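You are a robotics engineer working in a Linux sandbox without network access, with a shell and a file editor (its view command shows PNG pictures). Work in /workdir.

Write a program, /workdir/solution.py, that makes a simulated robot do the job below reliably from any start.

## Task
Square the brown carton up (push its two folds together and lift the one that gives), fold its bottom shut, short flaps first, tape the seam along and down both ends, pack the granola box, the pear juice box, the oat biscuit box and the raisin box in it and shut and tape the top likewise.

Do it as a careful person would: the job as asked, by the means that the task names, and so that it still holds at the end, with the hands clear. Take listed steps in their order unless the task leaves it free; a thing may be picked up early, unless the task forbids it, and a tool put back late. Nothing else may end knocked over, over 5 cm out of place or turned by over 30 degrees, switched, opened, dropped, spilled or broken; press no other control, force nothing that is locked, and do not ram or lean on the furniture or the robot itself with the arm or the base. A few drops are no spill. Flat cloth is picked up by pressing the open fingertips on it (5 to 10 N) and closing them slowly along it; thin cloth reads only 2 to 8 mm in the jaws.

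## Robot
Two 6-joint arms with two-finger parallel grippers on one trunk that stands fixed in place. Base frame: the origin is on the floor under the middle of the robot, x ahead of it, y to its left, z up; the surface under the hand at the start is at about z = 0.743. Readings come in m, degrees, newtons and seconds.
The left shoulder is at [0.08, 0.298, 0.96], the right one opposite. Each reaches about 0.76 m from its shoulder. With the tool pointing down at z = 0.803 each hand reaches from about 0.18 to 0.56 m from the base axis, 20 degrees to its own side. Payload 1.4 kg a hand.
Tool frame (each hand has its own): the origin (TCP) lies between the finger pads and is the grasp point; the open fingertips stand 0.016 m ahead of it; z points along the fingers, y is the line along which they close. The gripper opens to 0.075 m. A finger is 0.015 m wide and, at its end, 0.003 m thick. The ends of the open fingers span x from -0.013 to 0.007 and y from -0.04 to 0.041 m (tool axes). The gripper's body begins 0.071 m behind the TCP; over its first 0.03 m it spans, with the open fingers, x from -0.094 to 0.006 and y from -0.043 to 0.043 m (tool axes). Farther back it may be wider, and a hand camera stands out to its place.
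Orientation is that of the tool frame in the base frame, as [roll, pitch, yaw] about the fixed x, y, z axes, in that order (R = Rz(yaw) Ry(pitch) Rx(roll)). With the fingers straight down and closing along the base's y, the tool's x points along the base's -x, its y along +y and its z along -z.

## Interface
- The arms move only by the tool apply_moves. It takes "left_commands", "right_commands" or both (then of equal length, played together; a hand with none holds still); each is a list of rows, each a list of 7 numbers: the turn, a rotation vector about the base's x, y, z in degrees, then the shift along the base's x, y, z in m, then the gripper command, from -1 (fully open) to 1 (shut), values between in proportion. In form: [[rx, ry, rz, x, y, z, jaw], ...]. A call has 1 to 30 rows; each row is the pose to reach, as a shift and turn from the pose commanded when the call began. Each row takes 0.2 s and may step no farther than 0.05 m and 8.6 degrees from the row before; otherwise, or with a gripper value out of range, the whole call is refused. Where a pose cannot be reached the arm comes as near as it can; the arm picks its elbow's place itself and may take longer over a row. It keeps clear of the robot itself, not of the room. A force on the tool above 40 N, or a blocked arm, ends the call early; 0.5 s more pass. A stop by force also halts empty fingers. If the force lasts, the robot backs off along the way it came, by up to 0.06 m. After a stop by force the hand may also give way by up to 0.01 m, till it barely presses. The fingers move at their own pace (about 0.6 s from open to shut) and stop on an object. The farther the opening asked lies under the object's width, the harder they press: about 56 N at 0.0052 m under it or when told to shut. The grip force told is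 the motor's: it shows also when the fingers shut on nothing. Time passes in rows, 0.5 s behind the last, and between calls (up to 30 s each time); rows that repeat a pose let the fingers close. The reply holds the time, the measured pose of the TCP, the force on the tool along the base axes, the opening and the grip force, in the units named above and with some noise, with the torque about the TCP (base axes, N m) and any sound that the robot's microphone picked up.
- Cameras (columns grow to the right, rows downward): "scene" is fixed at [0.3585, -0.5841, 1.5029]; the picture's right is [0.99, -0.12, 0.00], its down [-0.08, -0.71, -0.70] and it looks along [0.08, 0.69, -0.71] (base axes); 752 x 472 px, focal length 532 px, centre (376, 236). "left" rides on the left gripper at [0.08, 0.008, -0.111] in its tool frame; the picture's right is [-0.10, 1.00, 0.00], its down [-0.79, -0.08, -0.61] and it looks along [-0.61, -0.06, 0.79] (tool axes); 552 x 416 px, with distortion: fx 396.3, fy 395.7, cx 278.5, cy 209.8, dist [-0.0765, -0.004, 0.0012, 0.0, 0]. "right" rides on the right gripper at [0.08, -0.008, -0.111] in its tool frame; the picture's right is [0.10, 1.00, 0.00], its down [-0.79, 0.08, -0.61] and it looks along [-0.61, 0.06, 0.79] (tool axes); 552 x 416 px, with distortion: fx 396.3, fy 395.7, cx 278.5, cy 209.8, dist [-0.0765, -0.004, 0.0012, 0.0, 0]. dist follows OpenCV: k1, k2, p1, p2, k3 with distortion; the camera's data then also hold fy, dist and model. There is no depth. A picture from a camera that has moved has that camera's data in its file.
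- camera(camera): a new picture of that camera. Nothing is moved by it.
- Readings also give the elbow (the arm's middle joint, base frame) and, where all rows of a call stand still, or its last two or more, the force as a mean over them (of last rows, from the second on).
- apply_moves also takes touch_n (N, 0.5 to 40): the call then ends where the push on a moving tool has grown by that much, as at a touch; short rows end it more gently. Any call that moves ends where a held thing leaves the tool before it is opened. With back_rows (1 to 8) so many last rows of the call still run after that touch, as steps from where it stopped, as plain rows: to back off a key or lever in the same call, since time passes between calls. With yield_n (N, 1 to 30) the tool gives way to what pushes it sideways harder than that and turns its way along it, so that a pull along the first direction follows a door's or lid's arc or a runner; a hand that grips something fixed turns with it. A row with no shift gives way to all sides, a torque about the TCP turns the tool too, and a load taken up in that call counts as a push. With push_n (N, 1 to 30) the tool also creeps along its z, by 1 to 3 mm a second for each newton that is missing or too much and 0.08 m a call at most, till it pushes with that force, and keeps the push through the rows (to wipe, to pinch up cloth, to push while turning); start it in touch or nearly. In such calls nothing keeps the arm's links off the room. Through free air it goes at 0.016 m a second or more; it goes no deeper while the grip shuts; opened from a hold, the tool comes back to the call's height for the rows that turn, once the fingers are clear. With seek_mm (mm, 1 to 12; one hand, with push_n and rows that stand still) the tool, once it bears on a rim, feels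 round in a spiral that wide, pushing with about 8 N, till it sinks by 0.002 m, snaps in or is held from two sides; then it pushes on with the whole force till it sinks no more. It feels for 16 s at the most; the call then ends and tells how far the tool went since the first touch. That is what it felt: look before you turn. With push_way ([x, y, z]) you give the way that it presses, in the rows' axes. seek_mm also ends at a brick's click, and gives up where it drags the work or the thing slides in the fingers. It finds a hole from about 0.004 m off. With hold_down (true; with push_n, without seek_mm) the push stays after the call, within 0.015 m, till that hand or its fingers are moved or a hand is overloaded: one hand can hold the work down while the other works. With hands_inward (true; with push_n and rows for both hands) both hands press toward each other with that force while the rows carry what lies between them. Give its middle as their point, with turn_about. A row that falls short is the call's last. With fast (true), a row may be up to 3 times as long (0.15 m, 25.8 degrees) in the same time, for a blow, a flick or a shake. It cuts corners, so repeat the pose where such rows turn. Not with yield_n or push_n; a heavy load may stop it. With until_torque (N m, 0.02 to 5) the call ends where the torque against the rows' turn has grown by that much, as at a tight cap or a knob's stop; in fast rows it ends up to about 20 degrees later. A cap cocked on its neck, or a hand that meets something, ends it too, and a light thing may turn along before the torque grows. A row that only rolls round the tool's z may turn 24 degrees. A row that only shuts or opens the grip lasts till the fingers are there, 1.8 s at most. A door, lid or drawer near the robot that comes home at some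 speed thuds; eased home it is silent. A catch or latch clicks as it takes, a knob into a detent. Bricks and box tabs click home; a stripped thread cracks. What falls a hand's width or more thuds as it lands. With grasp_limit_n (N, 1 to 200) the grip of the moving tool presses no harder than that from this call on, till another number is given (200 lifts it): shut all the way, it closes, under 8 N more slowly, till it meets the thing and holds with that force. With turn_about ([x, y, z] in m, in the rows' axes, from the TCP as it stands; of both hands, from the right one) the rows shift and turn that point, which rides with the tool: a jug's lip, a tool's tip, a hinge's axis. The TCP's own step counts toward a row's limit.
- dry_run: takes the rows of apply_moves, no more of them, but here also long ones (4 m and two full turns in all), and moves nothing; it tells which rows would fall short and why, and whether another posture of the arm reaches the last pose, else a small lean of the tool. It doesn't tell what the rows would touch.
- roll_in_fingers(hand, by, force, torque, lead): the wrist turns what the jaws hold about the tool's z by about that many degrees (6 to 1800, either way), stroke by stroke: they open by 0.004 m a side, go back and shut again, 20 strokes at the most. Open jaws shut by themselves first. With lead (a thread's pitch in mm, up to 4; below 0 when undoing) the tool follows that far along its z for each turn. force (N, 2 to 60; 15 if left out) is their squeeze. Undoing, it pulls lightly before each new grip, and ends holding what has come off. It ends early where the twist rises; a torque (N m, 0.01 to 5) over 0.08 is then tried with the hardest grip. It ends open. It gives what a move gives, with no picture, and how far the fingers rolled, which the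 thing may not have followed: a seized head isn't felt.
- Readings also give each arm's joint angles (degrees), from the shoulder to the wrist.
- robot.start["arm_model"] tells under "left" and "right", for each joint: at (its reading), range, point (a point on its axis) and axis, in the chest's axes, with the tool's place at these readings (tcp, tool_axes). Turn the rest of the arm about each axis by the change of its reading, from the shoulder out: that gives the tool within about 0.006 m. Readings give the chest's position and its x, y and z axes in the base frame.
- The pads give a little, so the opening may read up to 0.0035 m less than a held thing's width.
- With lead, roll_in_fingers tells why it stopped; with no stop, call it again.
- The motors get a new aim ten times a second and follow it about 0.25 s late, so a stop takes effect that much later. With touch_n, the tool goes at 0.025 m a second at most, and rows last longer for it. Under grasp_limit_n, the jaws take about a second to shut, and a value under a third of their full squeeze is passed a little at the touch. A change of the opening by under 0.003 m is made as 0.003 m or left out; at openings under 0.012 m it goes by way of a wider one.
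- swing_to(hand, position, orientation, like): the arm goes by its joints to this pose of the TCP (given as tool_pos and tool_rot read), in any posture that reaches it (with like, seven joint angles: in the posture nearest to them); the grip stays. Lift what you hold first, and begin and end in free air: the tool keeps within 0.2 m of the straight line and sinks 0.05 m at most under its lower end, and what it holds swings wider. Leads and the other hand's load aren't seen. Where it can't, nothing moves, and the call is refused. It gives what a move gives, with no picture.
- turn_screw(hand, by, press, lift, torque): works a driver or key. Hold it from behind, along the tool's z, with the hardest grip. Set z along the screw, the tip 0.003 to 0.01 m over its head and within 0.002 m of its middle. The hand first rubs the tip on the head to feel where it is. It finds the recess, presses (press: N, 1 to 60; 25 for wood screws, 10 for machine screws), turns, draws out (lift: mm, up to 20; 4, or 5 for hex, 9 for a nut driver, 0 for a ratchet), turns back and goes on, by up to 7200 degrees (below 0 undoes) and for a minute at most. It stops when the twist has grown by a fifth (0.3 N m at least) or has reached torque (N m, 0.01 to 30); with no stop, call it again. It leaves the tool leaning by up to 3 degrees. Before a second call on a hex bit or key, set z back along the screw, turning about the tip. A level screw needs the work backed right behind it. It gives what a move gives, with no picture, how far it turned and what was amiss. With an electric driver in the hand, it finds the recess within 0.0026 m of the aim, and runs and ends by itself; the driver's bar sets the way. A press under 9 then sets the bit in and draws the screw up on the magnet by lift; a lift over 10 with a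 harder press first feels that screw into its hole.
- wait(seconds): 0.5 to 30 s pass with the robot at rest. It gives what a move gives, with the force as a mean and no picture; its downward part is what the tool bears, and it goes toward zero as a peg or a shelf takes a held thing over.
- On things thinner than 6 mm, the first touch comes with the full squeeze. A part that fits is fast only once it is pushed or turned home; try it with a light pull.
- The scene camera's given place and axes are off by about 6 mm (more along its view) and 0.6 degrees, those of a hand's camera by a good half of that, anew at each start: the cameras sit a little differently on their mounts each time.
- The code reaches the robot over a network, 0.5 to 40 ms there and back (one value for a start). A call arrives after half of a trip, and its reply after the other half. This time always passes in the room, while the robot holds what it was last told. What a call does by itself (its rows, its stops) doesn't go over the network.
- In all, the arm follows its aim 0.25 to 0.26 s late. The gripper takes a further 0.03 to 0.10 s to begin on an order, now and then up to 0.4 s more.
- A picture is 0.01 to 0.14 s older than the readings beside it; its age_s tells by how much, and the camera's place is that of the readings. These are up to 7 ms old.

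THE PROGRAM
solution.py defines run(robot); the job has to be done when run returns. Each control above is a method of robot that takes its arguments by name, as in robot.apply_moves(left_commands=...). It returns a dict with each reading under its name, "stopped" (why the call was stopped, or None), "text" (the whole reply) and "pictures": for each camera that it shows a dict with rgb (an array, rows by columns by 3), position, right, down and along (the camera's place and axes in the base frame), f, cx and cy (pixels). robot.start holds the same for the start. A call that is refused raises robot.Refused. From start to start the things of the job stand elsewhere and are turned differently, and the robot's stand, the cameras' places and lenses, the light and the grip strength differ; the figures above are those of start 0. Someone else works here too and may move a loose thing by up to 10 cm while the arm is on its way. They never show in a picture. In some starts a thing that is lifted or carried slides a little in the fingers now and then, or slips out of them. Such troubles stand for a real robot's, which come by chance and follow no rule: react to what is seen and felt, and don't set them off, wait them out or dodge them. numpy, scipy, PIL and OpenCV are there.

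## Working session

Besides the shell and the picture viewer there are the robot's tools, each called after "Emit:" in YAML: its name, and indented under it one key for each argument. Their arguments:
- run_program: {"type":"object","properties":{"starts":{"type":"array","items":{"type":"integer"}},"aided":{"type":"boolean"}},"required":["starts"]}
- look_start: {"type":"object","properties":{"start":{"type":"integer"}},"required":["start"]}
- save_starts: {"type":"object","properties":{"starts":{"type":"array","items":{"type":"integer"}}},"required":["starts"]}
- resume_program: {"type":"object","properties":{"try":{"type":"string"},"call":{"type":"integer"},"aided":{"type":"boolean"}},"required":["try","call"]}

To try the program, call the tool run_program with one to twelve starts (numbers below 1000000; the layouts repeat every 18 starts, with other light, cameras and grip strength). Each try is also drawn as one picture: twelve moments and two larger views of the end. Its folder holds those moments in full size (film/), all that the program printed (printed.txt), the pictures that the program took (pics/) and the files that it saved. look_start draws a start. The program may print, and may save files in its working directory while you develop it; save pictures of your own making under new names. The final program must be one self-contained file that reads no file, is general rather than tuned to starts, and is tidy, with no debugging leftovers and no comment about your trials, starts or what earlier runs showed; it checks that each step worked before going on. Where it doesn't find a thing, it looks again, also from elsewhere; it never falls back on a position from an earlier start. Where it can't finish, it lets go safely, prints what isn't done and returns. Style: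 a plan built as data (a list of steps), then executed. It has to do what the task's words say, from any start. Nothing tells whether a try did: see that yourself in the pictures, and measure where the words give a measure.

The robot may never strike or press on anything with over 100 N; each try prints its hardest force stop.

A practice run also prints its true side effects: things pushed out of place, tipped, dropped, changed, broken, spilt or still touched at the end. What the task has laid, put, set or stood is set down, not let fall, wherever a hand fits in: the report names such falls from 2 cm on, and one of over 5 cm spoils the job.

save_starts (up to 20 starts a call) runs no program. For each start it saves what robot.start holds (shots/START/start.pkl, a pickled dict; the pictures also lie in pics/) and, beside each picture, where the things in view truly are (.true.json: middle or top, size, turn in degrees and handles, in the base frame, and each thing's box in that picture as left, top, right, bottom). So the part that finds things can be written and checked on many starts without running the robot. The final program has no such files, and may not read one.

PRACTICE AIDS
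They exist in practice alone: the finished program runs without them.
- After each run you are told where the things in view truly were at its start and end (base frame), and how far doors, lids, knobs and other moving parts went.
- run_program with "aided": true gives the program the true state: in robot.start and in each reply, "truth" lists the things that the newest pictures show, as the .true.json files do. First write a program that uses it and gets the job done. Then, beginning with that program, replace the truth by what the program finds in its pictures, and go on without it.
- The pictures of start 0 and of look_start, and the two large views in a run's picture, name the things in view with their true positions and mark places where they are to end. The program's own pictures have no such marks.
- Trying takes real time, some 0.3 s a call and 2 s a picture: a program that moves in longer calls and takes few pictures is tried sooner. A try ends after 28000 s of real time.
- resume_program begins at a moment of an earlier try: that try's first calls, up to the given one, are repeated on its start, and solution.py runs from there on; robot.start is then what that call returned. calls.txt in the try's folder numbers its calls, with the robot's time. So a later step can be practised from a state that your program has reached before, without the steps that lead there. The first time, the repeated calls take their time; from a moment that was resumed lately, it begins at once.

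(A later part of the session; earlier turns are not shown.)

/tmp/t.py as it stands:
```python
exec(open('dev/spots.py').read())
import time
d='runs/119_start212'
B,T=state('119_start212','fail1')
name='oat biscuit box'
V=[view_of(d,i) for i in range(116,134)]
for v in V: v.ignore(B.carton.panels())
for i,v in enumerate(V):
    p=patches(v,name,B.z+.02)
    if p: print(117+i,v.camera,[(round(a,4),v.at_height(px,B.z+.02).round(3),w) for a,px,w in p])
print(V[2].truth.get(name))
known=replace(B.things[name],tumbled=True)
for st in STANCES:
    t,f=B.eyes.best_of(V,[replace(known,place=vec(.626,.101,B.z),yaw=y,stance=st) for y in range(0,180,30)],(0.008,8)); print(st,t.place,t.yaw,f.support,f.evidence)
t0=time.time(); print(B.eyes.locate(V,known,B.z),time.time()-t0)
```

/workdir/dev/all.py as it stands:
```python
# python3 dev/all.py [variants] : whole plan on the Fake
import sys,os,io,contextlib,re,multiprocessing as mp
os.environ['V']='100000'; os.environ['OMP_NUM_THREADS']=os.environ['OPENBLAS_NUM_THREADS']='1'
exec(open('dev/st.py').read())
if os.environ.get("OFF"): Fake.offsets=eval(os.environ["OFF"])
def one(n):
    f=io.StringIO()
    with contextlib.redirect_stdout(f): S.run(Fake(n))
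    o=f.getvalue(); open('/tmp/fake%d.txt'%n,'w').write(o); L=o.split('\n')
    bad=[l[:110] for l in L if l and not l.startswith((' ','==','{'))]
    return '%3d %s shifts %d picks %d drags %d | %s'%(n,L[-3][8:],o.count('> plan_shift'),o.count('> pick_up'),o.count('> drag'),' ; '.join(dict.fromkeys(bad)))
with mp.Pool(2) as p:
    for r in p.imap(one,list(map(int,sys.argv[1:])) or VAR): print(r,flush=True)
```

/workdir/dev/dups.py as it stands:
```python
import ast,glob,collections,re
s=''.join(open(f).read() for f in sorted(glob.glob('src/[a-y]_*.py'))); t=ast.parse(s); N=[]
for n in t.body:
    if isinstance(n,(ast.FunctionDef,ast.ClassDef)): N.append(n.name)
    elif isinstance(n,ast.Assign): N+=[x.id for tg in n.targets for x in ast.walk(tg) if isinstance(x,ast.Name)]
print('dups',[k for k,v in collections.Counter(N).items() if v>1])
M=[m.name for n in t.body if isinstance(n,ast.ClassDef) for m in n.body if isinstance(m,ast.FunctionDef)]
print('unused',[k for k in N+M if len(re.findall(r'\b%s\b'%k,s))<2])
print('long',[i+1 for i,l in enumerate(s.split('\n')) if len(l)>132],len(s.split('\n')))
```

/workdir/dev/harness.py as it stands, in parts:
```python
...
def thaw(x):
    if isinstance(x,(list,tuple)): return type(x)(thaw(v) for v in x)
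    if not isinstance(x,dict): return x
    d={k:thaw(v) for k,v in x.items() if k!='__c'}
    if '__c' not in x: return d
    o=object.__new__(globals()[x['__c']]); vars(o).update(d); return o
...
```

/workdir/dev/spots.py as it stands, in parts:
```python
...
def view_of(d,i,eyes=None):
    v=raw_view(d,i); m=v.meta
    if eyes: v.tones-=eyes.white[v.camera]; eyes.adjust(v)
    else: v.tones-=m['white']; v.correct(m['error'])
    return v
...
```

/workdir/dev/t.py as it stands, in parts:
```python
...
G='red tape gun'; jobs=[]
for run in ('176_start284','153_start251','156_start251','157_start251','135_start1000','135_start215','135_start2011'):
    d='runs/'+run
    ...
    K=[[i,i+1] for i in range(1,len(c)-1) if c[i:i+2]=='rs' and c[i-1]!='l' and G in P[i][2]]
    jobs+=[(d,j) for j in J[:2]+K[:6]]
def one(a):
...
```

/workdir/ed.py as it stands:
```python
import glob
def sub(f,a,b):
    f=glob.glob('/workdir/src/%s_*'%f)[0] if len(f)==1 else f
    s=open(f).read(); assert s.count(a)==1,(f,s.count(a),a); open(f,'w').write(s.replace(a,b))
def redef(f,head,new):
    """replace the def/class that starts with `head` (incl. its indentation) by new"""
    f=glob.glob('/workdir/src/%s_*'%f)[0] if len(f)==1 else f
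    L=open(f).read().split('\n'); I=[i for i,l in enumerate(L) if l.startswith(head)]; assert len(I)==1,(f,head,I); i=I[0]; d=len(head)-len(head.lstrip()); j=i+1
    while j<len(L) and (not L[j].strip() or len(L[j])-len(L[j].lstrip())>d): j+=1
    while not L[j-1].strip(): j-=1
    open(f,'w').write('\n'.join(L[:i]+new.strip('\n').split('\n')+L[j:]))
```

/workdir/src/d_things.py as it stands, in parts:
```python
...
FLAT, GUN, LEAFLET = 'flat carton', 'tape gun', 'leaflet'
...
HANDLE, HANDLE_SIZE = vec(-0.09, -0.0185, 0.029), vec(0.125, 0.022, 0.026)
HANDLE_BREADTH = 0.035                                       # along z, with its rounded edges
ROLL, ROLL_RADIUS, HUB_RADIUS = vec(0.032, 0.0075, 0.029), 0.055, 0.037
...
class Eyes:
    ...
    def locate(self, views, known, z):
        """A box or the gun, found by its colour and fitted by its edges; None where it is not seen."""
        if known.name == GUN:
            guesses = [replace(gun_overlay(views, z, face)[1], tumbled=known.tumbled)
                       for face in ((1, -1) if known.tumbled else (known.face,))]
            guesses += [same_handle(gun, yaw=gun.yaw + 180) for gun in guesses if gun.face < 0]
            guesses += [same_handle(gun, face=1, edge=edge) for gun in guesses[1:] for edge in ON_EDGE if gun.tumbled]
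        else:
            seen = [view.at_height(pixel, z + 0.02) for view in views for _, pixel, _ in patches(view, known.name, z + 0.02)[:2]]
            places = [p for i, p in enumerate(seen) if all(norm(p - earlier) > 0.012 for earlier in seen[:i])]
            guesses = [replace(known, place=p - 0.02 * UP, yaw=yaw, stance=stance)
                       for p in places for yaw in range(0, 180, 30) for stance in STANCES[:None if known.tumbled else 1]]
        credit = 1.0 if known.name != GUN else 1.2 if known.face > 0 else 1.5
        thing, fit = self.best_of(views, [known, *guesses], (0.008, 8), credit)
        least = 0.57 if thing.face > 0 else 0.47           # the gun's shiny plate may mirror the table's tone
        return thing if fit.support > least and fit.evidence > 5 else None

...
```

```bash
cd /workdir && cat src/j_handle.py && cat src/k_tape.py
```

```text
# ---------------------------------------------------------------- picking things up and putting them down

@dataclass
class Grasp:
    """The tool's pose in the frame of the thing that it holds."""
    p: np.ndarray
    R: np.ndarray

    def __getitem__(self, index):
        return Grasp(self.p[index], self.R[index])

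    def on(self, thing):
        return Aim(thing.at(self.p), Rz(thing.yaw) @ self.R, point=ZERO)

    def in_tool(self, point):
        return (point - self.p) @ self.R


def jaws_for(thing):
    """How wide the jaws read on a thing, how far they open for it and how hard they may press."""
    if thing.name == GUN:
        return (HANDLE_BREADTH, FULL_OPENING, 200) if thing.edge else (HANDLE_SIZE[1], 0.06, 200)
    return thing.size[1] - 0.003, FULL_OPENING, 12


def load_of(thing, grasp):
    """A held thing's weight, its centre of mass and the balls that cover it, in the tool frame."""
    if thing.name == GUN:
        balls = [(ROLL, 0.06, 0.015), (ROLLER + vec(-0.016, 0.01, 0), 0.034, 0.04),
                 (HANDLE - 0.04 * EX, 0.025, 0.02), (HANDLE + 0.01 * EX, 0.025, 0.02)]
        weight, middle = 3.5, vec(0.02, 0, ROLL[2])
    else:
        weight, middle, radius = 0.8, thing.size / 2 * UP, thing.size.min() / 2
        corners = vec(*combinations((-1, 0, 1), (-1, 1), (-1, 1))) * (thing.size / 2 - radius)
        balls = [(middle + corner, radius + 0.002, 0.025) for corner in np.unique(corners, axis=0)]
    mirror = vec(1, thing.face, 1)
    return weight, grasp.in_tool(middle) * mirror, [(*grasp.in_tool(centre) * mirror, *rest) for centre, *rest in balls]


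def lifted(aim):
    return aim.shifted(0.055 * UP - 0.01 * aim.R[..., 2])


def ease_of(bench, hand, thing, grasp):
    """The room to spare for taking a thing with a grasp, or for putting it down."""
    aim, obstacles = grasp.on(thing), bench.obstacles(thing.name)
    return bench.robot.comfort(hand, [(aim, obstacles), (lifted(aim), obstacles)], jaws_for(thing)[1])


def hover_over(bench, hand, aim):
    """A pose near a grasp from which the hand's camera looks down on what is to be grasped."""
    rise, back, lean = combinations((0.07, 0.1, 0.13, 0.17, 0.21), np.arange(12) * 0.03, range(-30, 51, 10))
    aims = Aim(aim.p + rise[:, None] * UP + back[:, None] * unit(aim.R[:, 0] * LEVEL), aim.R @ Ry(lean), point=ZERO)
    sight = unit(aim.p - aims.p - aims.R @ CAMERA)
    poor = norm(sight - aims.R @ vec(-0.5, 0, 0.866)) + np.maximum(sight[:, 2] + 0.75, 0)
    spare = bench.robot.comfort(hand, [(aims, bench.obstacles())], FULL_OPENING)
    merit = np.minimum(spare, ENOUGH) + 10 * np.minimum(spare, 0.008)
    return aims[np.argmax(merit - 0.03 * poor - 0.05 * np.abs(rise - 0.1) - 0.02 * back)]


def look_at(bench, hand, name, aim=None):
    """Find a thing from close by; where it is not in sight, search for it."""
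    place, opening = bench.things[name].place, jaws_for(bench.things[name])[1]
    aim = aim or Aim(place + 0.03 * UP, slant(heading(place - ARM_BASE[hand]), 60))
    poses = {OTHER[hand]: bench.resting(OTHER[hand]), hand: hover_over(bench, hand, aim)}
    bench.robot.travel(bench.obstacles(), opening, **poses)
    if not bench.spot(name, [bench.view(hand), bench.view('scene')]):
        if not bench.search(name):
            raise Failed(f'the {name} is not found')
        bench.robot.travel(bench.obstacles(), opening, **poses)


def still_there(bench, thing):
    """Make sure that a thing which a hand is about to touch was last seen where the plan has it."""
    seen = bench.things[thing.name]
    tipped = (seen.stance, seen.face, seen.edge) != (thing.stance, thing.face, thing.edge)
    if tipped or norm(seen.place - thing.place) > 0.024 or abs(seen.yaw - thing.yaw) > 10:
        raise Failed(f'the {thing.name} has been moved')
    return seen


def sits_in_jaws(bench, hand, name):
    return abs(bench.robot.opening(hand) - jaws_for(bench.things[name])[0]) < 0.005


def note_held(bench, hand, thing, grasp):
    bench.things[thing.name], bench.held[thing.name] = thing, (hand, grasp)
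    bench.robot.arms[hand].carry(*load_of(thing, grasp))


def let_go(bench, name, opening=None):
    hand, _ = bench.held.pop(name)
    bench.robot.arms[hand].carry()
    bench.robot.grip(**{hand: opening or jaws_for(bench.things[name])[1]})


def pick_up(bench, hand, name, grasp):
    """Look at a thing closely, take it with a grasp and lift it off the table."""
    robot, thing = bench.robot, bench.things[name]
    _, opening, squeeze = jaws_for(thing)
    look_at(bench, hand, name, grasp.on(thing))
    thing = still_there(bench, thing)
    aim = grasp.on(thing)
    robot.travel(bench.obstacles(name), **{hand: lifted(aim)})
    robot.settle(hand)
    bench.spot(name, [bench.view(hand), bench.view('scene')])
    still_there(bench, thing)
    robot.move(step=0.005, touch=20, **{hand: aim})
    robot.grip(squeeze, **{hand: 0.0})
    if not sits_in_jaws(bench, hand, name):
        robot.grip(**{hand: opening})
        raise Failed(f'the {name} does not sit in the jaws')
    note_held(bench, hand, thing, grasp)
    robot.move(step=0.02, **{hand: lifted(aim)})


def lower(robot, hand, down):
    """Lower a held thing toward an aim until something bears it."""
    above = robot.aim(hand)
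    for share in np.linspace(0, 1, above.rows_to(down, 0.013, 90) + 1)[1:]:
        robot.move(step=0.007, **{hand: above.toward(down, share)})
        if (robot.place(hand) - robot.aim(hand).p)[2] > 0.012:
            return


def put_down(bench, hand, grasp, goal):
    """Set the held thing down as `goal` and let it go; a finger that lies under it slides out before the hand rises."""
    robot, aim = bench.robot, grasp.on(goal)
    robot.travel(bench.obstacles(goal.name), pace=0.7, **{hand: lifted(aim)})
    robot.settle(hand)
    robot.move(step=0.008, rest=2, **{hand: aim.shifted(-0.002 * UP)})
    bench.things[goal.name] = goal
    let_go(bench, goal.name)
    beside = aim.shifted(-0.06 * abs(aim.R[2, 1]) * aim.R[:, 2] * LEVEL)
    robot.move(**{hand: [beside, lifted(beside)]})


# ---------------------------------------------------------------- taping

GUN_LEAN, GUN_ROLL = vec(10, 0, -12, 22, 34, 10, -10, -25), vec(0, 0, 0, 0, 0, 180, 180, 180)
CARRYING = Grasp(vec(np.where(GUN_ROLL, -0.065, -0.08), HANDLE[1], 0.025), Ry(180 - GUN_LEAN) @ Rz(GUN_ROLL))
TAPING = Grasp(vec(-0.06, HANDLE[1], 0.025), Ry(170) @ Rz(180))     # the only one with which the roller gets round
SWINGING = Grasp(vec(np.full(4, -0.115), HANDLE[1], 0.025), Ry(180 - vec(0, 10, 22, 34)))   # the handle's end clears the palm
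EDGEWISE = Grasp(vec(np.full(8, -0.095), 0, 0.025), Ry(180 - np.maximum(GUN_LEAN, 8)) @ Rz(GUN_ROLL))  # clear of the roll
HANGING = np.array([[0, 0, -1], [0, -1, 0], [-1, 0, 0]])            # the gun's axes over a seam that runs along y
TAPE_WIDTH = 0.048
TAPE_DOWN = 0.059                                                   # how far the roller goes down each end


def roller_at(carton, along, down, bearing, lean, force=0.0, gap=0.0):
    """The aim for the roller on the seam; it lies off the carton by `bearing` from straight up.

    At the left end the hand dips, which keeps its camera above the robot's body.
    """
    normal = carton.R @ vec(0, sin(bearing), cos(bearing))
    spot = carton.at(0, along * (LENGTH + CARD) / 2, (HEIGHT + CARD) / 2 - down) + (ROLLER_RADIUS + gap) * normal
    R = carton.R @ Ry(11 * (bearing > 0)) @ Rx(lean) @ HANGING @ TAPING.R
    return Aim(spot, R, -force * normal, TAPING.in_tool(ROLLER))


# The roller's way as (along, down, bearing, lean, force, gap). It eases off round the edges, where it would shoot ahead.
BEFORE_THE_END, IN_SIGHT = (-1, -0.04, -90, 28, 0, 0.04), (-0.5, 0, 0, 5, 0, 0.035)
UP_THE_END = [(-1, TAPE_DOWN, -90, 32, 5), (-1, 0.03, -90, 32, 5), (-1, 0.011, -90, 32, 4)]
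ONTO_THE_TOP = [(-1, 0.003, -90, 32, 1), (-1, -0.008, -90, 32, 0)]
FIRST_HALF = [(-0.9, 0, 0, 30, 0, 0.008), (-0.9, 0, 0, 30, 3), (-0.88, 0, 0, 28, 7),
              (-0.7, 0, 0, 16, 7), (-0.45, 0, 0, 3, 7), (-0.2, 0, 0, 0, 7)]
SECOND_HALF = [(0.15, 0, 0, 0, 7), (0.42, 0, 0, -9, 7), (0.64, 0, 0, -26, 7)]
OFF_THE_TOP = [(0.8, 0, 0, -35, 7), (0.92, 0, 0, -42, 5), (0.96, 0, 0, -47, 0),
               (1, -0.004, 90, -52, 0, 0.012), (1, 0.02, 90, -52, 0, 0.014)]
DOWN_THE_END = [(1, down, 90, -52, 5.5) for down in (0.02, 0.04, TAPE_DOWN, 0.035, 0.008)]
OFF_THE_END = (1, 0.008, 90, -52, 0, 0.02)


class Roller:
    """Runs the roller along the carton: it gives way across the surface and keeps to its line along it."""

    def __init__(self, bench):
        self.bench, self.point, self.felt, self.trim = bench, TAPING.in_tool(ROLLER), ZERO, ZERO

    def at(self, *mark, **how):
        return replace(roller_at(self.bench.carton, *mark, **how), point=self.point)

    def sight(self):
        """Find where the roller really hangs, by the orange tape on it; the left camera looks along the seam."""
        robot = self.bench.robot
        robot.move(step=0.015, turn=5, right=self.at(*IN_SIGHT))
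        robot.settle('right')
        view = self.bench.glance((0.004, 1.5, 0.5, 0.1))[0][0]
        x, z = np.meshgrid(np.arange(-40, 41) * 0.002, np.arange(-25, 26) * 0.002)
        offsets = turned(self.bench.carton.R, vec(x, 0, z))
        orange = sample(view.tones, view.project(robot.place('right') + offsets))[..., 1:].sum(axis=-1) > 0.85
        orange &= z > -IN_SIGHT[-1]
        band = (np.abs(x) < TAPE_WIDTH / 2) & (np.abs(z) < ROLLER_RADIUS)
        beside = (np.abs(x) < TAPE_WIDTH / 2 + 0.01) & (np.abs(z + 0.005) < ROLLER_RADIUS + 0.005) & ~band
        match = cv2.filter2D(np.float32(orange), -1, np.float32(band) - beside) / band.sum()
        offset = offsets.reshape(-1, 3)[match.argmax()]
        if match.max() < 0.5 or norm(offset) > 0.04:
            raise Failed('the tape gun sits askew in the jaws')
        self.point = self.point + offset @ robot.aim('right').R

    def go(self, *marks):
        aims = [self.at(*mark) for mark in marks]
        self.bench.robot.move(step=0.007, turn=5, right=[aim.shifted(self.felt + self.trim, aim.force) for aim in aims])

    def reaches(self, mark):
        """Go to a mark, and learn from where the roller gets to."""
        aim, normal = self.at(*mark), self.bench.carton.R @ Rx(-mark[2]) @ UP
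        self.go(mark)
        miss = self.bench.robot.place('right') - aim.p - self.felt
        across = (miss @ normal) * normal
        if norm(miss - across) > 0.016 or norm(across) > 0.03:
            self.trim = ZERO
            return False
        if norm(aim.force) > 4.5:
            self.felt = np.clip(self.felt + 0.6 * across, -0.02, 0.02)
        self.trim = self.trim - 0.6 * miss
        self.trim = self.trim - (self.trim @ normal) * normal
        return norm(across) < 0.016

    def run(self, marks):
        """Where the roller catches or slips, it is brought to the mark without pressure and pressed on again."""
        for mark in marks:
            if not any(self.reaches(aim) and aim is mark for aim in (mark, mark, (*mark[:4], 0, 0.018), mark, mark)):
                raise Failed('the roller has left its line')


def seam_holds(bench, carton):
    """The room to spare for taping, and how the left hand holds the flaps down for each half of the seam."""
    robot, around = bench.imagined().robot, bench.surroundings(GUN)
    robot.arms['right'].carry(*load_of(bench.things[GUN], TAPING))
    robot.arms['right'].opening = 0.0
    choices = [((0, 0.075), (-90, 55, 0), combinations((0, -15, 15, 30), (0, 10, -7), (0,)), FULL_OPENING,
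                UP_THE_END[::2] + FIRST_HALF[1::2]),
               ((0.07, 0.05), (-150, 25, -70), combinations(range(-15, 61, 15), (0, 10, 20, -7), (0, 35, 70)), 0.0,
                SECOND_HALF[::2] + OFF_THE_TOP[2::2] + DOWN_THE_END[2:3])]
    shut, holds, least = around + carton.shut().blocks(), [], 1.0
    for spot, posture, changes, opening, marks in choices:
        robot.arms['left'].opening = opening
        aims = Aim(carton.at(*spot, HEIGHT / 2 + CARD), carton.R @ slant(*(vec(*changes) + posture).T))
        way = [roller_at(carton, *mark) for mark in marks]
        spare = robot.comfort('left', [(aims, shut)] + [(aims, [], robot.arms['right'].joints(aim)[0]) for aim in way])
        best = np.argmax(np.minimum(spare, ENOUGH) - norm(vec(*changes)) / 10000)
        least = min(least, spare[best], robot.comfort('right', [(aim, around) for aim in way])[0])
        holds.append(aims[best])
    return least, holds


def room_to_tape(bench, carton):
    return seam_holds(bench, carton)[0]


def room_round_gun(bench, guns):
    """How far the gun would stay from all other things and from the table's edge at each of many poses."""
    parts = np.array([replace(guns, face=face).at(part)
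                      for face in {1, guns.face} for part in (HANDLE - 0.02 * EX, ROLL, ROLLER)])
    others = bench.surroundings(GUN)[1:] + [bench.carton.footprint()]
    return np.minimum(distance_to(others, parts) - 0.06, bench.table.inset(parts) - 0.01).min(axis=0)


def gun_in_reach(bench):
    return ease_of(bench, 'right', bench.things[GUN], CARRYING).max() > 0.004


def draw_gun_near(bench):
    """While the gun's handle is out of reach, slide it nearer with fingertips on its roll, as far as that can be done."""
    for _ in range(5):
        if gun_in_reach(bench):
            return
        gun, shifts = bench.things[GUN], 0.07 * direction(np.arange(0, 360, 15))
        guns = replace(gun, place=gun.place + shifts)
        ease = np.max([ease_of(bench, 'right', guns, grasp) for grasp in CARRYING], axis=0)
        for shift in shifts[np.argsort(-np.minimum(ease, room_round_gun(bench, guns)))][:8]:
            merit, aim = drag_aim(bench, 'right', gun, shift)
            if merit:
                drag(bench, replace(gun, place=gun.place + shift), 'right', aim, 8)
                break


def move_gun(bench, guns, merit, taking=CARRYING, leaving=CARRYING):
    """Carry the gun to the best of many poses, among those that one grasp can bring it to."""
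    draw_gun_near(bench)
    if not gun_in_reach(bench):
        raise Cramped('the tape gun is out of reach')
    spare = np.array([np.minimum(now, ease_of(bench, 'right', guns, grasp) if now > 0 else np.zeros(len(merit)))
                      for now, grasp in zip(ease_of(bench, 'right', bench.things[GUN], taking), leaving)])
    score = np.where(spare > 0.003, merit + np.minimum(spare, 0.014) - np.abs(GUN_LEAN - 10)[:, None] / 20000, -np.inf)
    grasp, best = np.unravel_index(np.argmax(score), score.shape)
    if score.max() == -np.inf:
        raise Cramped('there is no place for the tape gun')
    pick_up(bench, 'right', GUN, taking[grasp])
    put_down(bench, 'right', leaving[grasp], replace(guns, place=guns.place[best], yaw=guns.yaw[best]))


def lay_gun_flat(bench):
    """Set a gun that stands on edge down again, leaning so far over that it sinks onto its underside."""
    gun = bench.things[GUN]
    x, y, turn = combinations(np.arange(-5, 6) * 0.04, np.arange(-5, 6) * 0.04, range(-180, 180, 15))
    guns = Thing(GUN, gun.place + vec(x, y, 0), wrap(gun.yaw + turn), tumbled=True)
    spare = np.minimum(np.max([ease_of(bench, 'right', guns, grasp) for grasp in CARRYING], axis=0), room_round_gun(bench, guns))
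    leaning = Grasp(EDGEWISE.p + vec(0, HANDLE[1], 0.013), Rx(-0.6 * gun.edge) @ EDGEWISE.R)
    move_gun(bench, guns, np.minimum(spare, 0.014) - 0.02 * np.hypot(x, y) - np.abs(turn) / 30000, EDGEWISE, leaning)
    look_at(bench, 'right', GUN)
    if bench.things[GUN].edge:
        raise Failed('the tape gun still stands on edge')


def turn_gun_over(bench):
    """Held loosely in the air, the gun hangs by its weight while the hand swings round to its other side."""
    robot, gun = bench.robot, bench.things[GUN]
    grasp, outward = SWINGING[np.argmax(ease_of(bench, 'right', gun, SWINGING))], (gun.place - ARM_BASE['right']) * LEVEL
    aloft = gun.place + 0.31 * UP - max(0.0, norm(outward) - 0.46) * unit(outward)
    pick_up(bench, 'right', GUN, grasp)
    robot.travel(bench.obstacles(GUN), pace=0.7, right=Aim(aloft, slant(heading(outward), 60), point=ZERO))
    for squeeze in (36, 30, 22, 15, 10):
        robot.grip(squeeze, right=0.0)
    robot.move(turn=4, right=Aim(aloft, slant(heading(outward), 0), point=ZERO))
    robot.grip(right=0.0)
    gun, grasp = replace(gun, face=1, tumbled=True), replace(grasp, R=TAPING.R)
    note_held(bench, 'right', gun, grasp)
    put_down(bench, 'right', grasp, gun)
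    look_at(bench, 'right', GUN)
    if bench.things[GUN].face < 0:
        raise Failed('the tape gun still lies upside down')


def lay_gun_ready(bench):
    """Lay the gun right side up where the right hand can take it for taping, out of the carton's way."""
    if bench.things[GUN].edge:
        lay_gun_flat(bench)
    gun = bench.things[GUN]
    if gun.face < 0 or ease_of(bench, 'right', gun, TAPING)[0] < 0.002:
        x, y, yaw = combinations(np.arange(0.15, 0.63, 0.025), np.arange(-0.7, -0.14, 0.025), range(-10, 141, 10))
        guns = Thing(GUN, vec(x, y, bench.z), yaw, face=gun.face)
        spare = np.minimum(ease_of(bench, 'right', replace(guns, face=1), TAPING), room_round_gun(bench, guns))
        move_gun(bench, guns, np.where(spare > 0.003, np.minimum(spare, 0.014) - 0.02 * np.hypot(x - 0.4, y + 0.52), -np.inf))
    if gun.face < 0:
        turn_gun_over(bench)


def put_gun_back(bench):
    """Lay the gun where it was found, or as near to that as the arm reaches."""
    if bench.things[GUN].edge:
        lay_gun_flat(bench)
    if bench.things[GUN].face < 0:
        lay_gun_ready(bench)
    gun, home = bench.things[GUN], bench.gun_home
    if norm(gun.place - home.place) > 0.02 or abs(wrap(gun.yaw - home.yaw)) > 12:
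        x, y, turn = combinations(np.arange(-10, 11) / 100, np.arange(-10, 11) / 100, range(-20, 21, 10))
        move_gun(bench, Thing(GUN, home.place + vec(x, y, 0), wrap(home.yaw + turn)), -2 * np.hypot(x, y) - np.abs(turn) / 500)


def tape_contrast(carton, views, marks):
    """How much more orange or shiny than the card beside them places on the seam look; -1 where no view shows them."""
    along, down, bearing = np.transpose(marks)
    normals = turned(carton.R, vec(0, sin(bearing), cos(bearing)))
    points = carton.at(vec(-0.04, -0.008, 0.008, 0.04)[:, None], along * (LENGTH + CARD) / 2, (HEIGHT + CARD) / 2 - down)
    contrast = np.full(len(marks), -1.0)
    for view in views:
        tones = sample(view.tones, view.project(points))
        shine, red, yellow = tones.T @ vec(-0.5, 0.5, 0.5, -0.5)
        on_card = view.shows(points).all(axis=0) & (np.ptp(tones[..., 0], axis=0) < 0.8)
        seen = on_card & (np.sum(unit(view.place - points[1]) * normals, axis=-1) > 0.3)
        contrast = np.maximum(contrast, np.where(seen, red + yellow + 1.7 * np.maximum(shine, 0), -1))
    return contrast


def comes_free(robot, hold, steeper=0):
    """Lift the left hand off the flaps. If a fingertip is caught in the card, it goes back down to try at a steeper slant."""
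    if steeper:
        hold = Aim(hold.p, from_rotvec(steeper * unit(np.cross(UP, hold.R[:, 2]))) @ hold.R, 2 * UP)
        robot.move(turn=4, left=hold)
    robot.move(left=hold.shifted(0.04 * UP))
    caught = (robot.place('left') - robot.aim('left').p)[2] < -0.012
    if caught:
        robot.move(step=0.01, left=hold)
    return not caught


def lay_strip(bench):
    """Run the gun up the right end, along the seam and down the left end, while the left hand holds the flaps down.

    The hands' cameras do not see the right end, so there the tape has to be heard coming off the roll.
    """
    bring_carton(bench, TAPING_PLACE, room_to_tape)
    lay_gun_ready(bench)
    robot, carton = bench.robot, bench.carton
    both, edge = seam_holds(bench, carton)[1]
    pick_up(bench, 'right', GUN, TAPING)
    roller = Roller(bench)
    robot.travel(bench.obstacles(GUN), pace=0.8, right=roller.at(*BEFORE_THE_END))
    robot.travel(bench.obstacles(GUN), FULL_OPENING, left=both.shifted(0.08 * UP))
    press = np.interp(norm((both.p - ARM_BASE['left']) * LEVEL), (0.35, 0.5), (14, 21))      # near its base an arm adds to it
    sprung = min(carton.flaps[name] for name in LONG_FLAPS) < 63
    landing = [(0.025, 0.5), (0, 1)] if sprung else [(0.008 * (k - 1), k ** 2) for k in np.linspace(0, 1, 12)]
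    robot.move(step=0.01, left=[both.shifted(rise * UP, -share * press * UP) for rise, share in landing])
    bench.carton = carton.shut()
    roller.sight()
    robot.move(step=0.02, turn=5, right=[roller.at(*BEFORE_THE_END), roller.at(*UP_THE_END[0][:4], gap=0.03)])
    robot.settle('right')
    robot.heard = ''
    roller.run(UP_THE_END[:2])
    if robot.heard.rfind('rip') <= robot.heard.rfind('snap'):
        raise Failed('the tape does not take')
    robot.heard = ''
    roller.run(UP_THE_END[2:])
    roller.go(*ONTO_THE_TOP)
    roller.run(FIRST_HALF)
    robot.move(left=both.shifted(0.04 * UP))
    robot.travel(bench.obstacles(GUN), 0.0, left=edge.shifted(0.035 * UP))
    robot.move(step=0.01, left=[edge.shifted(0.004 * UP), edge.shifted(ZERO, -15 * UP)])
    roller.felt = roller.felt * UP
    roller.run(SECOND_HALF)
    roller.go(*OFF_THE_TOP)
    roller.run(DOWN_THE_END[:1])
    torn = 'snap' in robot.heard
    roller.run(DOWN_THE_END[1:])
    bench.strip_laid = not torn
    robot.move(step=0.01, right=roller.at(*OFF_THE_END))
    free = comes_free(robot, edge)
    if free:
        robot.travel(bench.obstacles(GUN), FULL_OPENING, left=bench.lookout('left', carton.centre, 45))
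    put_down(bench, 'right', TAPING, bench.things[GUN])
    if not (free or comes_free(robot, edge, 20) or comes_free(robot, edge, 40)):
        raise Failed('a fingertip is caught in the card')
    if torn:
        raise Failed('the tape has torn on the way')


def tape_seam(bench):
    """Lay a strip of tape, and look for bare places along the seam and down its left end."""
    if not bench.strip_laid:
        lay_strip(bench)
    carton = bench.carton
    bench.robot.travel(bench.obstacles(), 0.0, left=bench.lookout('left', carton.centre),
                       right=bench.lookout('right', carton.centre + 0.12 * UP))
    views, _ = bench.glance((0.01, 4, 0.5, 0.1), [replace(carton.shut(), skew=0.0), carton.sprung()])
    marks = [(along, 0, 0) for along in np.linspace(-0.9, 0.9, 19)] + [(1, down, 90) for down in (0.015, 0.027, 0.04)]
    contrast, bench.strip_laid = tape_contrast(bench.carton, views, marks), False
    if np.any(contrast[contrast > -1] < 0.07):
        raise Failed('the seam is not taped all the way')
```

```bash
cd /workdir && python3 - <<'E'
exec(open('ed.py').read())
sub('d',"credit = 1.0 if known.name != GUN else 1.2 if known.face > 0 else 1.5","credit = 1.0 if known.name != GUN else 1.5 if known.face < 0 or known.edge else 1.2")
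E
grep -n "def search" -A32 src/f_bench.py; grep -n "def spot" -A25 src/f_bench.py; python3 mk.py p,u0 174_start284 stand; ls dev; cat mk.py | head -60
```

```text
142:    def search(self, name):
143-        """Whether a thing is found anywhere on the table."""
144-        self.things[name] = replace(self.things[name], tumbled=True)
145-        return self.spot(name, self.tour(self.obstacles(name)))
131:    def spot(self, name, views):
132-        """Whether a thing is found in some pictures."""
133-        known = self.things[name]
134-        for view in views:
135-            view.ignore(self.carton.panels()[:0 if self.carton.flat else None])
136-        thing = self.eyes.locate(views, known, self.z)
137-        if thing:
138-            self.things[name] = replace(thing, place=thing.place * LEVEL + self.z * UP,
139-                                        yaw=known.yaw + wrap(thing.yaw - known.yaw, 360 if name == GUN else 180))
140-        return thing is not None
141-
142-    def search(self, name):
143-        """Whether a thing is found anywhere on the table."""
144-        self.things[name] = replace(self.things[name], tumbled=True)
145-        return self.spot(name, self.tour(self.obstacles(name)))
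runs/174_start284 ['70']
kinematics ok, cpu 1
X.pkl
all.py
base0.py
cal.pkl
cal.py
cal1.py
cal2.py
cal3.py
calX.pkl
cases.py
d0.py
d1.py
draw.py
dups.py
e1.py
e10.py
e11.py
e2.py
e3.py
e4.py
e5.py
e6.py
e7.py
e8.py
e9.py
f1.py
f2.py
f3.py
f4.py
f5.py
f6.py
fake.py
g0.py
g1.py
g2.py
h1.py
h2.py
h3.py
h4.py
h5.py
h6.py
harness.py
inside.pkl
j1.py
j2.py
j3.py
k1.py
k2.py
maps.pkl
maps_122.pkl
maps_old.pkl
ov.py
p.py
probe.py
q1.py
r1.py
r2.py
s1.py
s2.py
s3.py
seam.py
slip.py
spots.py
st.py
stands.py
sv.py
t.py
t2.py
tc.py
tools.py
u0.py
vt.py
x1.py
import sys,pickle,glob,json,zlib,os,numpy as np
# [UNTIL=mark] mk.py exp START | mk.py exp runNo[_startN] markName  -> solution.py (experiment) + offline reach check; prints the call to resume from
s=''.join(open(f).read() for f in sorted(glob.glob('src/[a-y]_*.py')))+open('dev/harness.py').read()+''.join(open('dev/%s.py'%e).read() for e in sys.argv[1].split(','))
L=None
if len(sys.argv)>3:
    d=glob.glob('runs/%s*'%sys.argv[2])[0]; n=int(d.split('start')[1])
    L=[x for x in pickle.load(open(d+'/log.pkl','rb')) if x[0]==sys.argv[3]][-1]
    c=[l.split() for l in open(d+'/calls.txt') if l[0].isdigit()]
    print(d,[x[0] for x in c if abs(float(x[1])-L[1])<0.11 and x[3]!='camera'])
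    s+='\nSTATE=%r\n'%((os.environ.get('AS',L[0]),zlib.compress(L[2])),)
    if sys.argv[3].startswith('fail'): s+='RECOVER=1\n'
else: n=int(sys.argv[2])
if os.environ.get('UNTIL'): s+='\nUNTIL=%r\n'%os.environ['UNTIL']
open('solution.py','w').write(s)
if os.environ.get('NOFAKE'): sys.exit()
import solution as S
exec(open('dev/fake.py').read())
S.run(Fake(n,L))
```

```bash
cd /workdir && cat dev/u0.py; python3 - <<'E'
s=open('dev/t.py').read()
s=s.replace("    jobs+=[(d,j) for j in J[:2]+K[:6]]","    jobs+=[(d,j) for j in (J[:2]+K[:6] if '135' not in run else K[:8]) if GUN in thaw(view_of(d,j[0]).meta['things'])]")
s=s.replace("('176_start284','153_start251','156_start251','157_start251','135_start1000','135_start215','135_start2011')","('135_start1000','135_start215','135_start2011')")
open('dev/t.py','w').write(s)
E
(timeout 500 python3 -c "exec(open('dev/t.py').read())" > /tmp/t.out 2>&1 &)
```

```text
def gun_truth(B,what):
    t=B.robot.api.T.get('red tape gun'); g=B.things[GUN]
    print('GUN',what,t and (t['centre'],t['yaw'],t.get('tilt')),'believed',_at(g),g.face,g.edge,g.tumbled)
_flat=lay_gun_flat
def lay_gun_flat(B):
    _flat(B); gun_truth(B,'laid')
_sits=sits_in_jaws
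def sits_in_jaws(B,h,n):
    print('opening',B.robot.opening(h)); return _sits(B,h,n)
_let=let_go
def let_go(B,*a):
    B.view('right'); _let(B,*a); B.view('right'); gun_truth(B,'let go'); print('   F',B.robot.reply['right_wrist_force'],(B.robot.place('right')-B.robot.aim('right').p).round(3))
def main(B,done):
    r=B.robot
    for h,a in r.arms.items():
        a.start_from(*r.reading(h)); r.stay(h); a.opening=FULL_OPENING
    B.carton=B.last_seen=replace(B.carton,place=vec(.43,-.15,B.z),yaw=46.,skew=0.).shut()
    B.things[GUN]=Thing(GUN,vec(.42,-.5,B.z),50.)
    works(B,'look',lambda B:B.look()); print(B.search(GUN)); gun_truth(B,'found')
    globals()['ATTEMPTS']=4
    print(carry_out(B,*PLAN[-2])); look_at(B,'right',GUN); gun_truth(B,'end')
```

Emit:
resume_program:
  try: "173_start284"
  call: 330
  aided: true

```text
start 284: the program ran to its end; ended at 703 s after 76 calls; force stops 0; side effects: none; picture: runs/177_start284/film.png
truly, at the start (base frame, m): brown carton middle [0.406, -0.132, 0.734], turned -104.0 degrees; granola box middle [0.365, 0.134, 0.75], turned 25.0 degrees; brown carton inside top [0.362, -0.121, 0.821], turned -104.0 degrees; pear juice box middle [0.308, 0.313, 0.75], turned 147.0 degrees; oat biscuit box middle [0.606, 0.206, 0.747], turned 83.0 degrees; raisin box middle [0.521, 0.278, 0.744], turned 93.0 degrees; brown carton left bottom flap middle [0.327, -0.076, 0.741], turned to 0.0 degrees (shut 90.0, open 0.0); brown carton front bottom flap middle [0.315, -0.109, 0.734], turned to 0.0 degrees (shut 90.0, open 0.0); brown carton left wall middle [0.414, -0.098, 0.741], turned to 2.0 degrees (shut 90.0, open 0.0); brown carton back bottom flap middle [0.272, -0.274, 0.744], turned to 0.0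 degrees (shut 90.0, open 0.0); brown carton right bottom flap middle [0.267, -0.309, 0.737], turned to -0.0 degrees (shut 90.0, open 0.0); brown carton back wall middle [0.363, -0.297, 0.744], turned to 178.0 degrees (shut 90.0, open 0.0); brown carton left top flap middle [0.502, -0.121, 0.741], turned to 0.0 degrees (shut 90.0, open 0.0); brown carton front top flap middle [0.497, -0.156, 0.734], turned to 0.0 degrees (shut 90.0, open 0.0); brown carton right wall middle [0.354, -0.331, 0.737], turned to 2.0 degrees (shut 90.0, open 0.0); brown carton back top flap middle [0.454, -0.32, 0.744], turned to 0.0 degrees (shut 90.0, open 0.0)
truly, at the end (base frame, m): brown carton middle [0.366, -0.216, 0.869], turned -42.0 degrees; granola box middle [0.448, 0.371, 0.75], turned 11.0 degrees; pear juice box middle [0.308, 0.313, 0.75], turned 147.0 degrees; oat biscuit box middle [0.606, 0.206, 0.747], turned 83.0 degrees; raisin box middle [0.521, 0.278, 0.744], turned 93.0 degrees; red tape gun middle [0.534, -0.507, 0.761], turned -20.0 degrees; brown carton right wall middle [0.515, -0.234, 0.869], turned to 89.8 degrees (shut 90.0, open 0.0); brown carton right top flap middle [0.515, -0.234, 0.779], turned to -0.0 degrees (shut 90.0, open 0.0); brown carton right bottom flap middle [0.483, -0.205, 0.915], turned to 90.0 degrees (shut 90.0, open 0.0); brown carton front top flap middle [0.366, -0.216, 0.775], turned to 0.9 degrees (shut 90.0, open 0.0); brown carton front bottom flap middle [0.395, -0.184, 0.919], turned to 90.2 degrees (shut 90.0, open 0.0); leaflet middle [0.734, -0.142, 0.865], turned -84.0 degrees; brown carton left wall middle [0.334, -0.07, 0.869], turned to 89.8 degrees (shut 90.0, open 0.0); brown carton left top flap middle [0.334,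 -0.07, 0.779], turned to -0.0 degrees (shut 90.0, open 0.0)
truly, parts that move: brown carton left bottom flap turns from 90 (shut) to 0 (open) degrees: 0 at the start, 0 to 90 on the way, 90 at the end; brown carton front bottom flap turns from 90 (shut) to 0 (open) degrees: 0 at the start, 0 to 90.2 on the way, 90.2 at the end; brown carton left wall turns from 90 (shut) to 0 (open) degrees: 2 at the start, 2 to 89.8 on the way, 89.8 at the end; brown carton back bottom flap turns from 90 (shut) to 0 (open) degrees: 0 at the start, 0 to 90.2 on the way, 90.2 at the end; brown carton right bottom flap turns from 90 (shut) to 0 (open) degrees: -0 at the start, -0 to 90 on the way, 90 at the end; brown carton back wall turns from 90 (shut) to 0 (open) degrees: 178 at the start, 90.2 to 178 on the way, 90.2 at the end; brown carton left top flap turns from 90 (shut) to 0 (open) degrees: 0 at the start, 0 to 0 on the way, -0 at the end; brown carton front top flap turns from 90 (shut) to 0 (open) degrees: 0 at the start, 0 to 0.9 on the way, 0.9 at the end
```

```bash
cd /workdir; cat runs/177_start284/out.txt | cut -c1-220; cat /tmp/t.out | cut -c1-200
```

```text
   see#3 t=599 [ 0.425 -0.155] yaw 47 skew 0 n102 f78 l91 r90 sup 0.56/136 | err [ 0. -3.  1.] -1 wall 89.8 bb=90 fb=90 lb=90 rb=90
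   spot True tape -1,-3,0 | z 3
True
GUN found ([0.422, -0.57, 0.778], 34.0, 90) believed (0.42 -0.57 34) 1 90 True
  > pick_up tape gun (0.42 -0.57 34) off -0.095 dip 80
   spot True tape 2,-6,0 | z 3
   spot True tape 6,-6,0 | z 3
opening 0.0339
  > put_down (0.42 -0.57 34)
   gap 658.5 right [-14.  13. -40.] 9.1 deg load 3.5
GUN let go ([0.427, -0.561, 0.761], 45.0, 0) believed (0.42 -0.57 34) 1 0 True
   F [-0.8, 0.9, 2.9] [ 0.005 -0.005  0.006]
   spot True tape 1,-0,1 | z 3
GUN laid ([0.427, -0.561, 0.761], 45.0, 0) believed (0.43 -0.56 46) 1 0 True
  > pick_up tape gun (0.43 -0.56 46) off -0.080 dip 80
   spot True tape 4,1,1 | z 3
   spot True tape 7,1,0 | z 3
opening 0.0218
  > put_down (0.54 -0.51 -19)
   gap 695.0 right [-19.   7. -28.] 6.4 deg load 3.5
GUN let go ([0.534, -0.507, 0.761], -20.0, 0) believed (0.54 -0.51 -19) 1 0 False
   F [-0.9, -0.2, 1.7] [ 0.002 -0.002 -0.002]
True
   spot True tape 2,-2,1 | z 3
GUN end ([0.534, -0.507, 0.761], -20.0, 0) believed (0.54 -0.51 -19) 1 0 False
== mark end 703.0 cpu 20
135_start1000 126 2 tilt 0 -> None [(2, 0.69), (1, 0.16), (2, 0.18), (1, 0.17)] 2.1
135_start1000 128 2 tilt 0 -> None [(1, 0.34), (1, 0.55), (2, 0.42), (2, 0.57)] 2.1
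135_start1000 130 2 tilt 0 -> None [(2, 0.19), (1, 0.32), (2, 0.44), (2, 0.57)] 2.1
135_start1000 132 2 tilt 0 -> None [(1, 0.31), (1, 0.55), (2, 0.41), (1, 0.42)] 2.2
135_start1000 134 2 tilt 0 -> None [(3, 0.26), (2, 0.28), (1, 0.22), (1, 0.23)] 2.1
135_start1000 136 2 tilt 0 -> None [(3, 0.24), (4, 0.47), (4, 0.45), (2, 0.35)] 2.1
135_start1000 138 2 tilt 0 -> None [(2, 0.2), (1, 0.38), (2, 0.38), (2, 0.56)] 2.1
135_start1000 156 2 tilt 0 -> None [(3, 0.25), (1, 0.41), (2, 0.38), (2, 0.5)] 2.1
135_start215 76 2 tilt 0 -> (1, -90, [-68.0, -190.0], -62) [(0, 0), (2, 0.57), (3, 0.67), (3, 0.6)] 1.9
135_start215 78 2 tilt 0 -> None [(0, 0), (1, 0.31), (2, 0.58), (1, 0.52)] 2.1
135_start215 80 2 tilt 0 -> None [(3, 0.49), (0, 0.22), (0, 0.02), (0, 0.02)] 1.9
135_start215 82 2 tilt 0 -> None [(1, 0.22), (2, 0.3), (3, 0.35), (2, 0.31)] 1.9
135_start215 184 2 tilt 0 -> None [(1, 0.21), (1, 0.21), (1, 0.26), (2, 0.35)] 2.0
135_start215 186 2 tilt 0 -> None [(0, 0), (1, 0.38), (2, 0.51), (2, 0.52)] 1.9
135_start215 194 2 tilt 0 -> (1, 0, [-70.0, 10.0], -3) [(9, 0.72), (5, 0.54), (3, 0.45), (2, 0.44)] 2.1
135_start215 196 2 tilt 0 -> None [(4, 0.39), (1, 0.29), (1, 0.28), (2, 0.41)] 1.9
135_start2011 95 2 tilt 0 -> (1, 0, [0.0, 2.0], 0) [(22, 0.73), (13, 0.6), (6, 0.37), (5, 0.34)] 2.0
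135_start2011 97 2 tilt 0 -> (1, 0, [3.0, -1.0], 0) [(32, 0.82), (10, 0.55), (7, 0.38), (11, 0.42)] 2.0
135_start2011 99 2 tilt 0 -> (1, 0, [1.0, 7.0], -1) [(36, 0.72), (15, 0.6), (6, 0.37), (7, 0.43)] 2.0
135_start2011 101 2 tilt 0 -> (1, 0, [3.0, 8.0], 0) [(27, 0.65), (21, 0.65), (8, 0.45), (8, 0.48)] 2.0
135_start2011 197 2 tilt 0 -> (1, 0, [1.0, 9.0], 0) [(43, 0.79), (15, 0.61), (7, 0.43), (8, 0.49)] 2.0
135_start2011 199 2 tilt 0 -> (1, 0, [2.0, 9.0], 1) [(38, 0.77), (14, 0.59), (9, 0.48), (8, 0.48)] 2.0
135_start2011 207 2 tilt 0 -> (1, 0, [1.0, 8.0], 1) [(39, 0.76), (14, 0.61), (7, 0.42), (8, 0.49)] 2.0
135_start2011 209 2 tilt 0 -> (1, 0, [2.0, 8.0], 1) [(36, 0.74), (20, 0.64), (8, 0.46), (9, 0.5)] 2.0
```

```bash
cd /workdir && sed -i 's/^HANDLE_BREADTH = 0.035 /HANDLE_BREADTH = 0.034 /' src/d_things.py && python3 mk.py p 14 | tail -2; python3 dev/dups.py; timeout 300 python3 dev/all.py 217 7 9 0 2>&1 | tail -8; cat src/[a-y]_*.py > solution.py; cp solution.py old/final_178.py; cp -r src old/src_178; wc solution.py
```

```text
kinematics ok, cpu 26
dups []
unused []
long [] 2789
217 end 1101.8 cpu 35 shifts 6 picks 12 drags 1 | 
  7 end 1115.4 cpu 48 shifts 7 picks 10 drags 2 | 
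  9 end 1085.2 cpu 32 shifts 7 picks 11 drags 1 | 
  0 end 984.0 cpu 23 shifts 6 picks 9 drags 0 | 
  2788  17866 145490 solution.py
```

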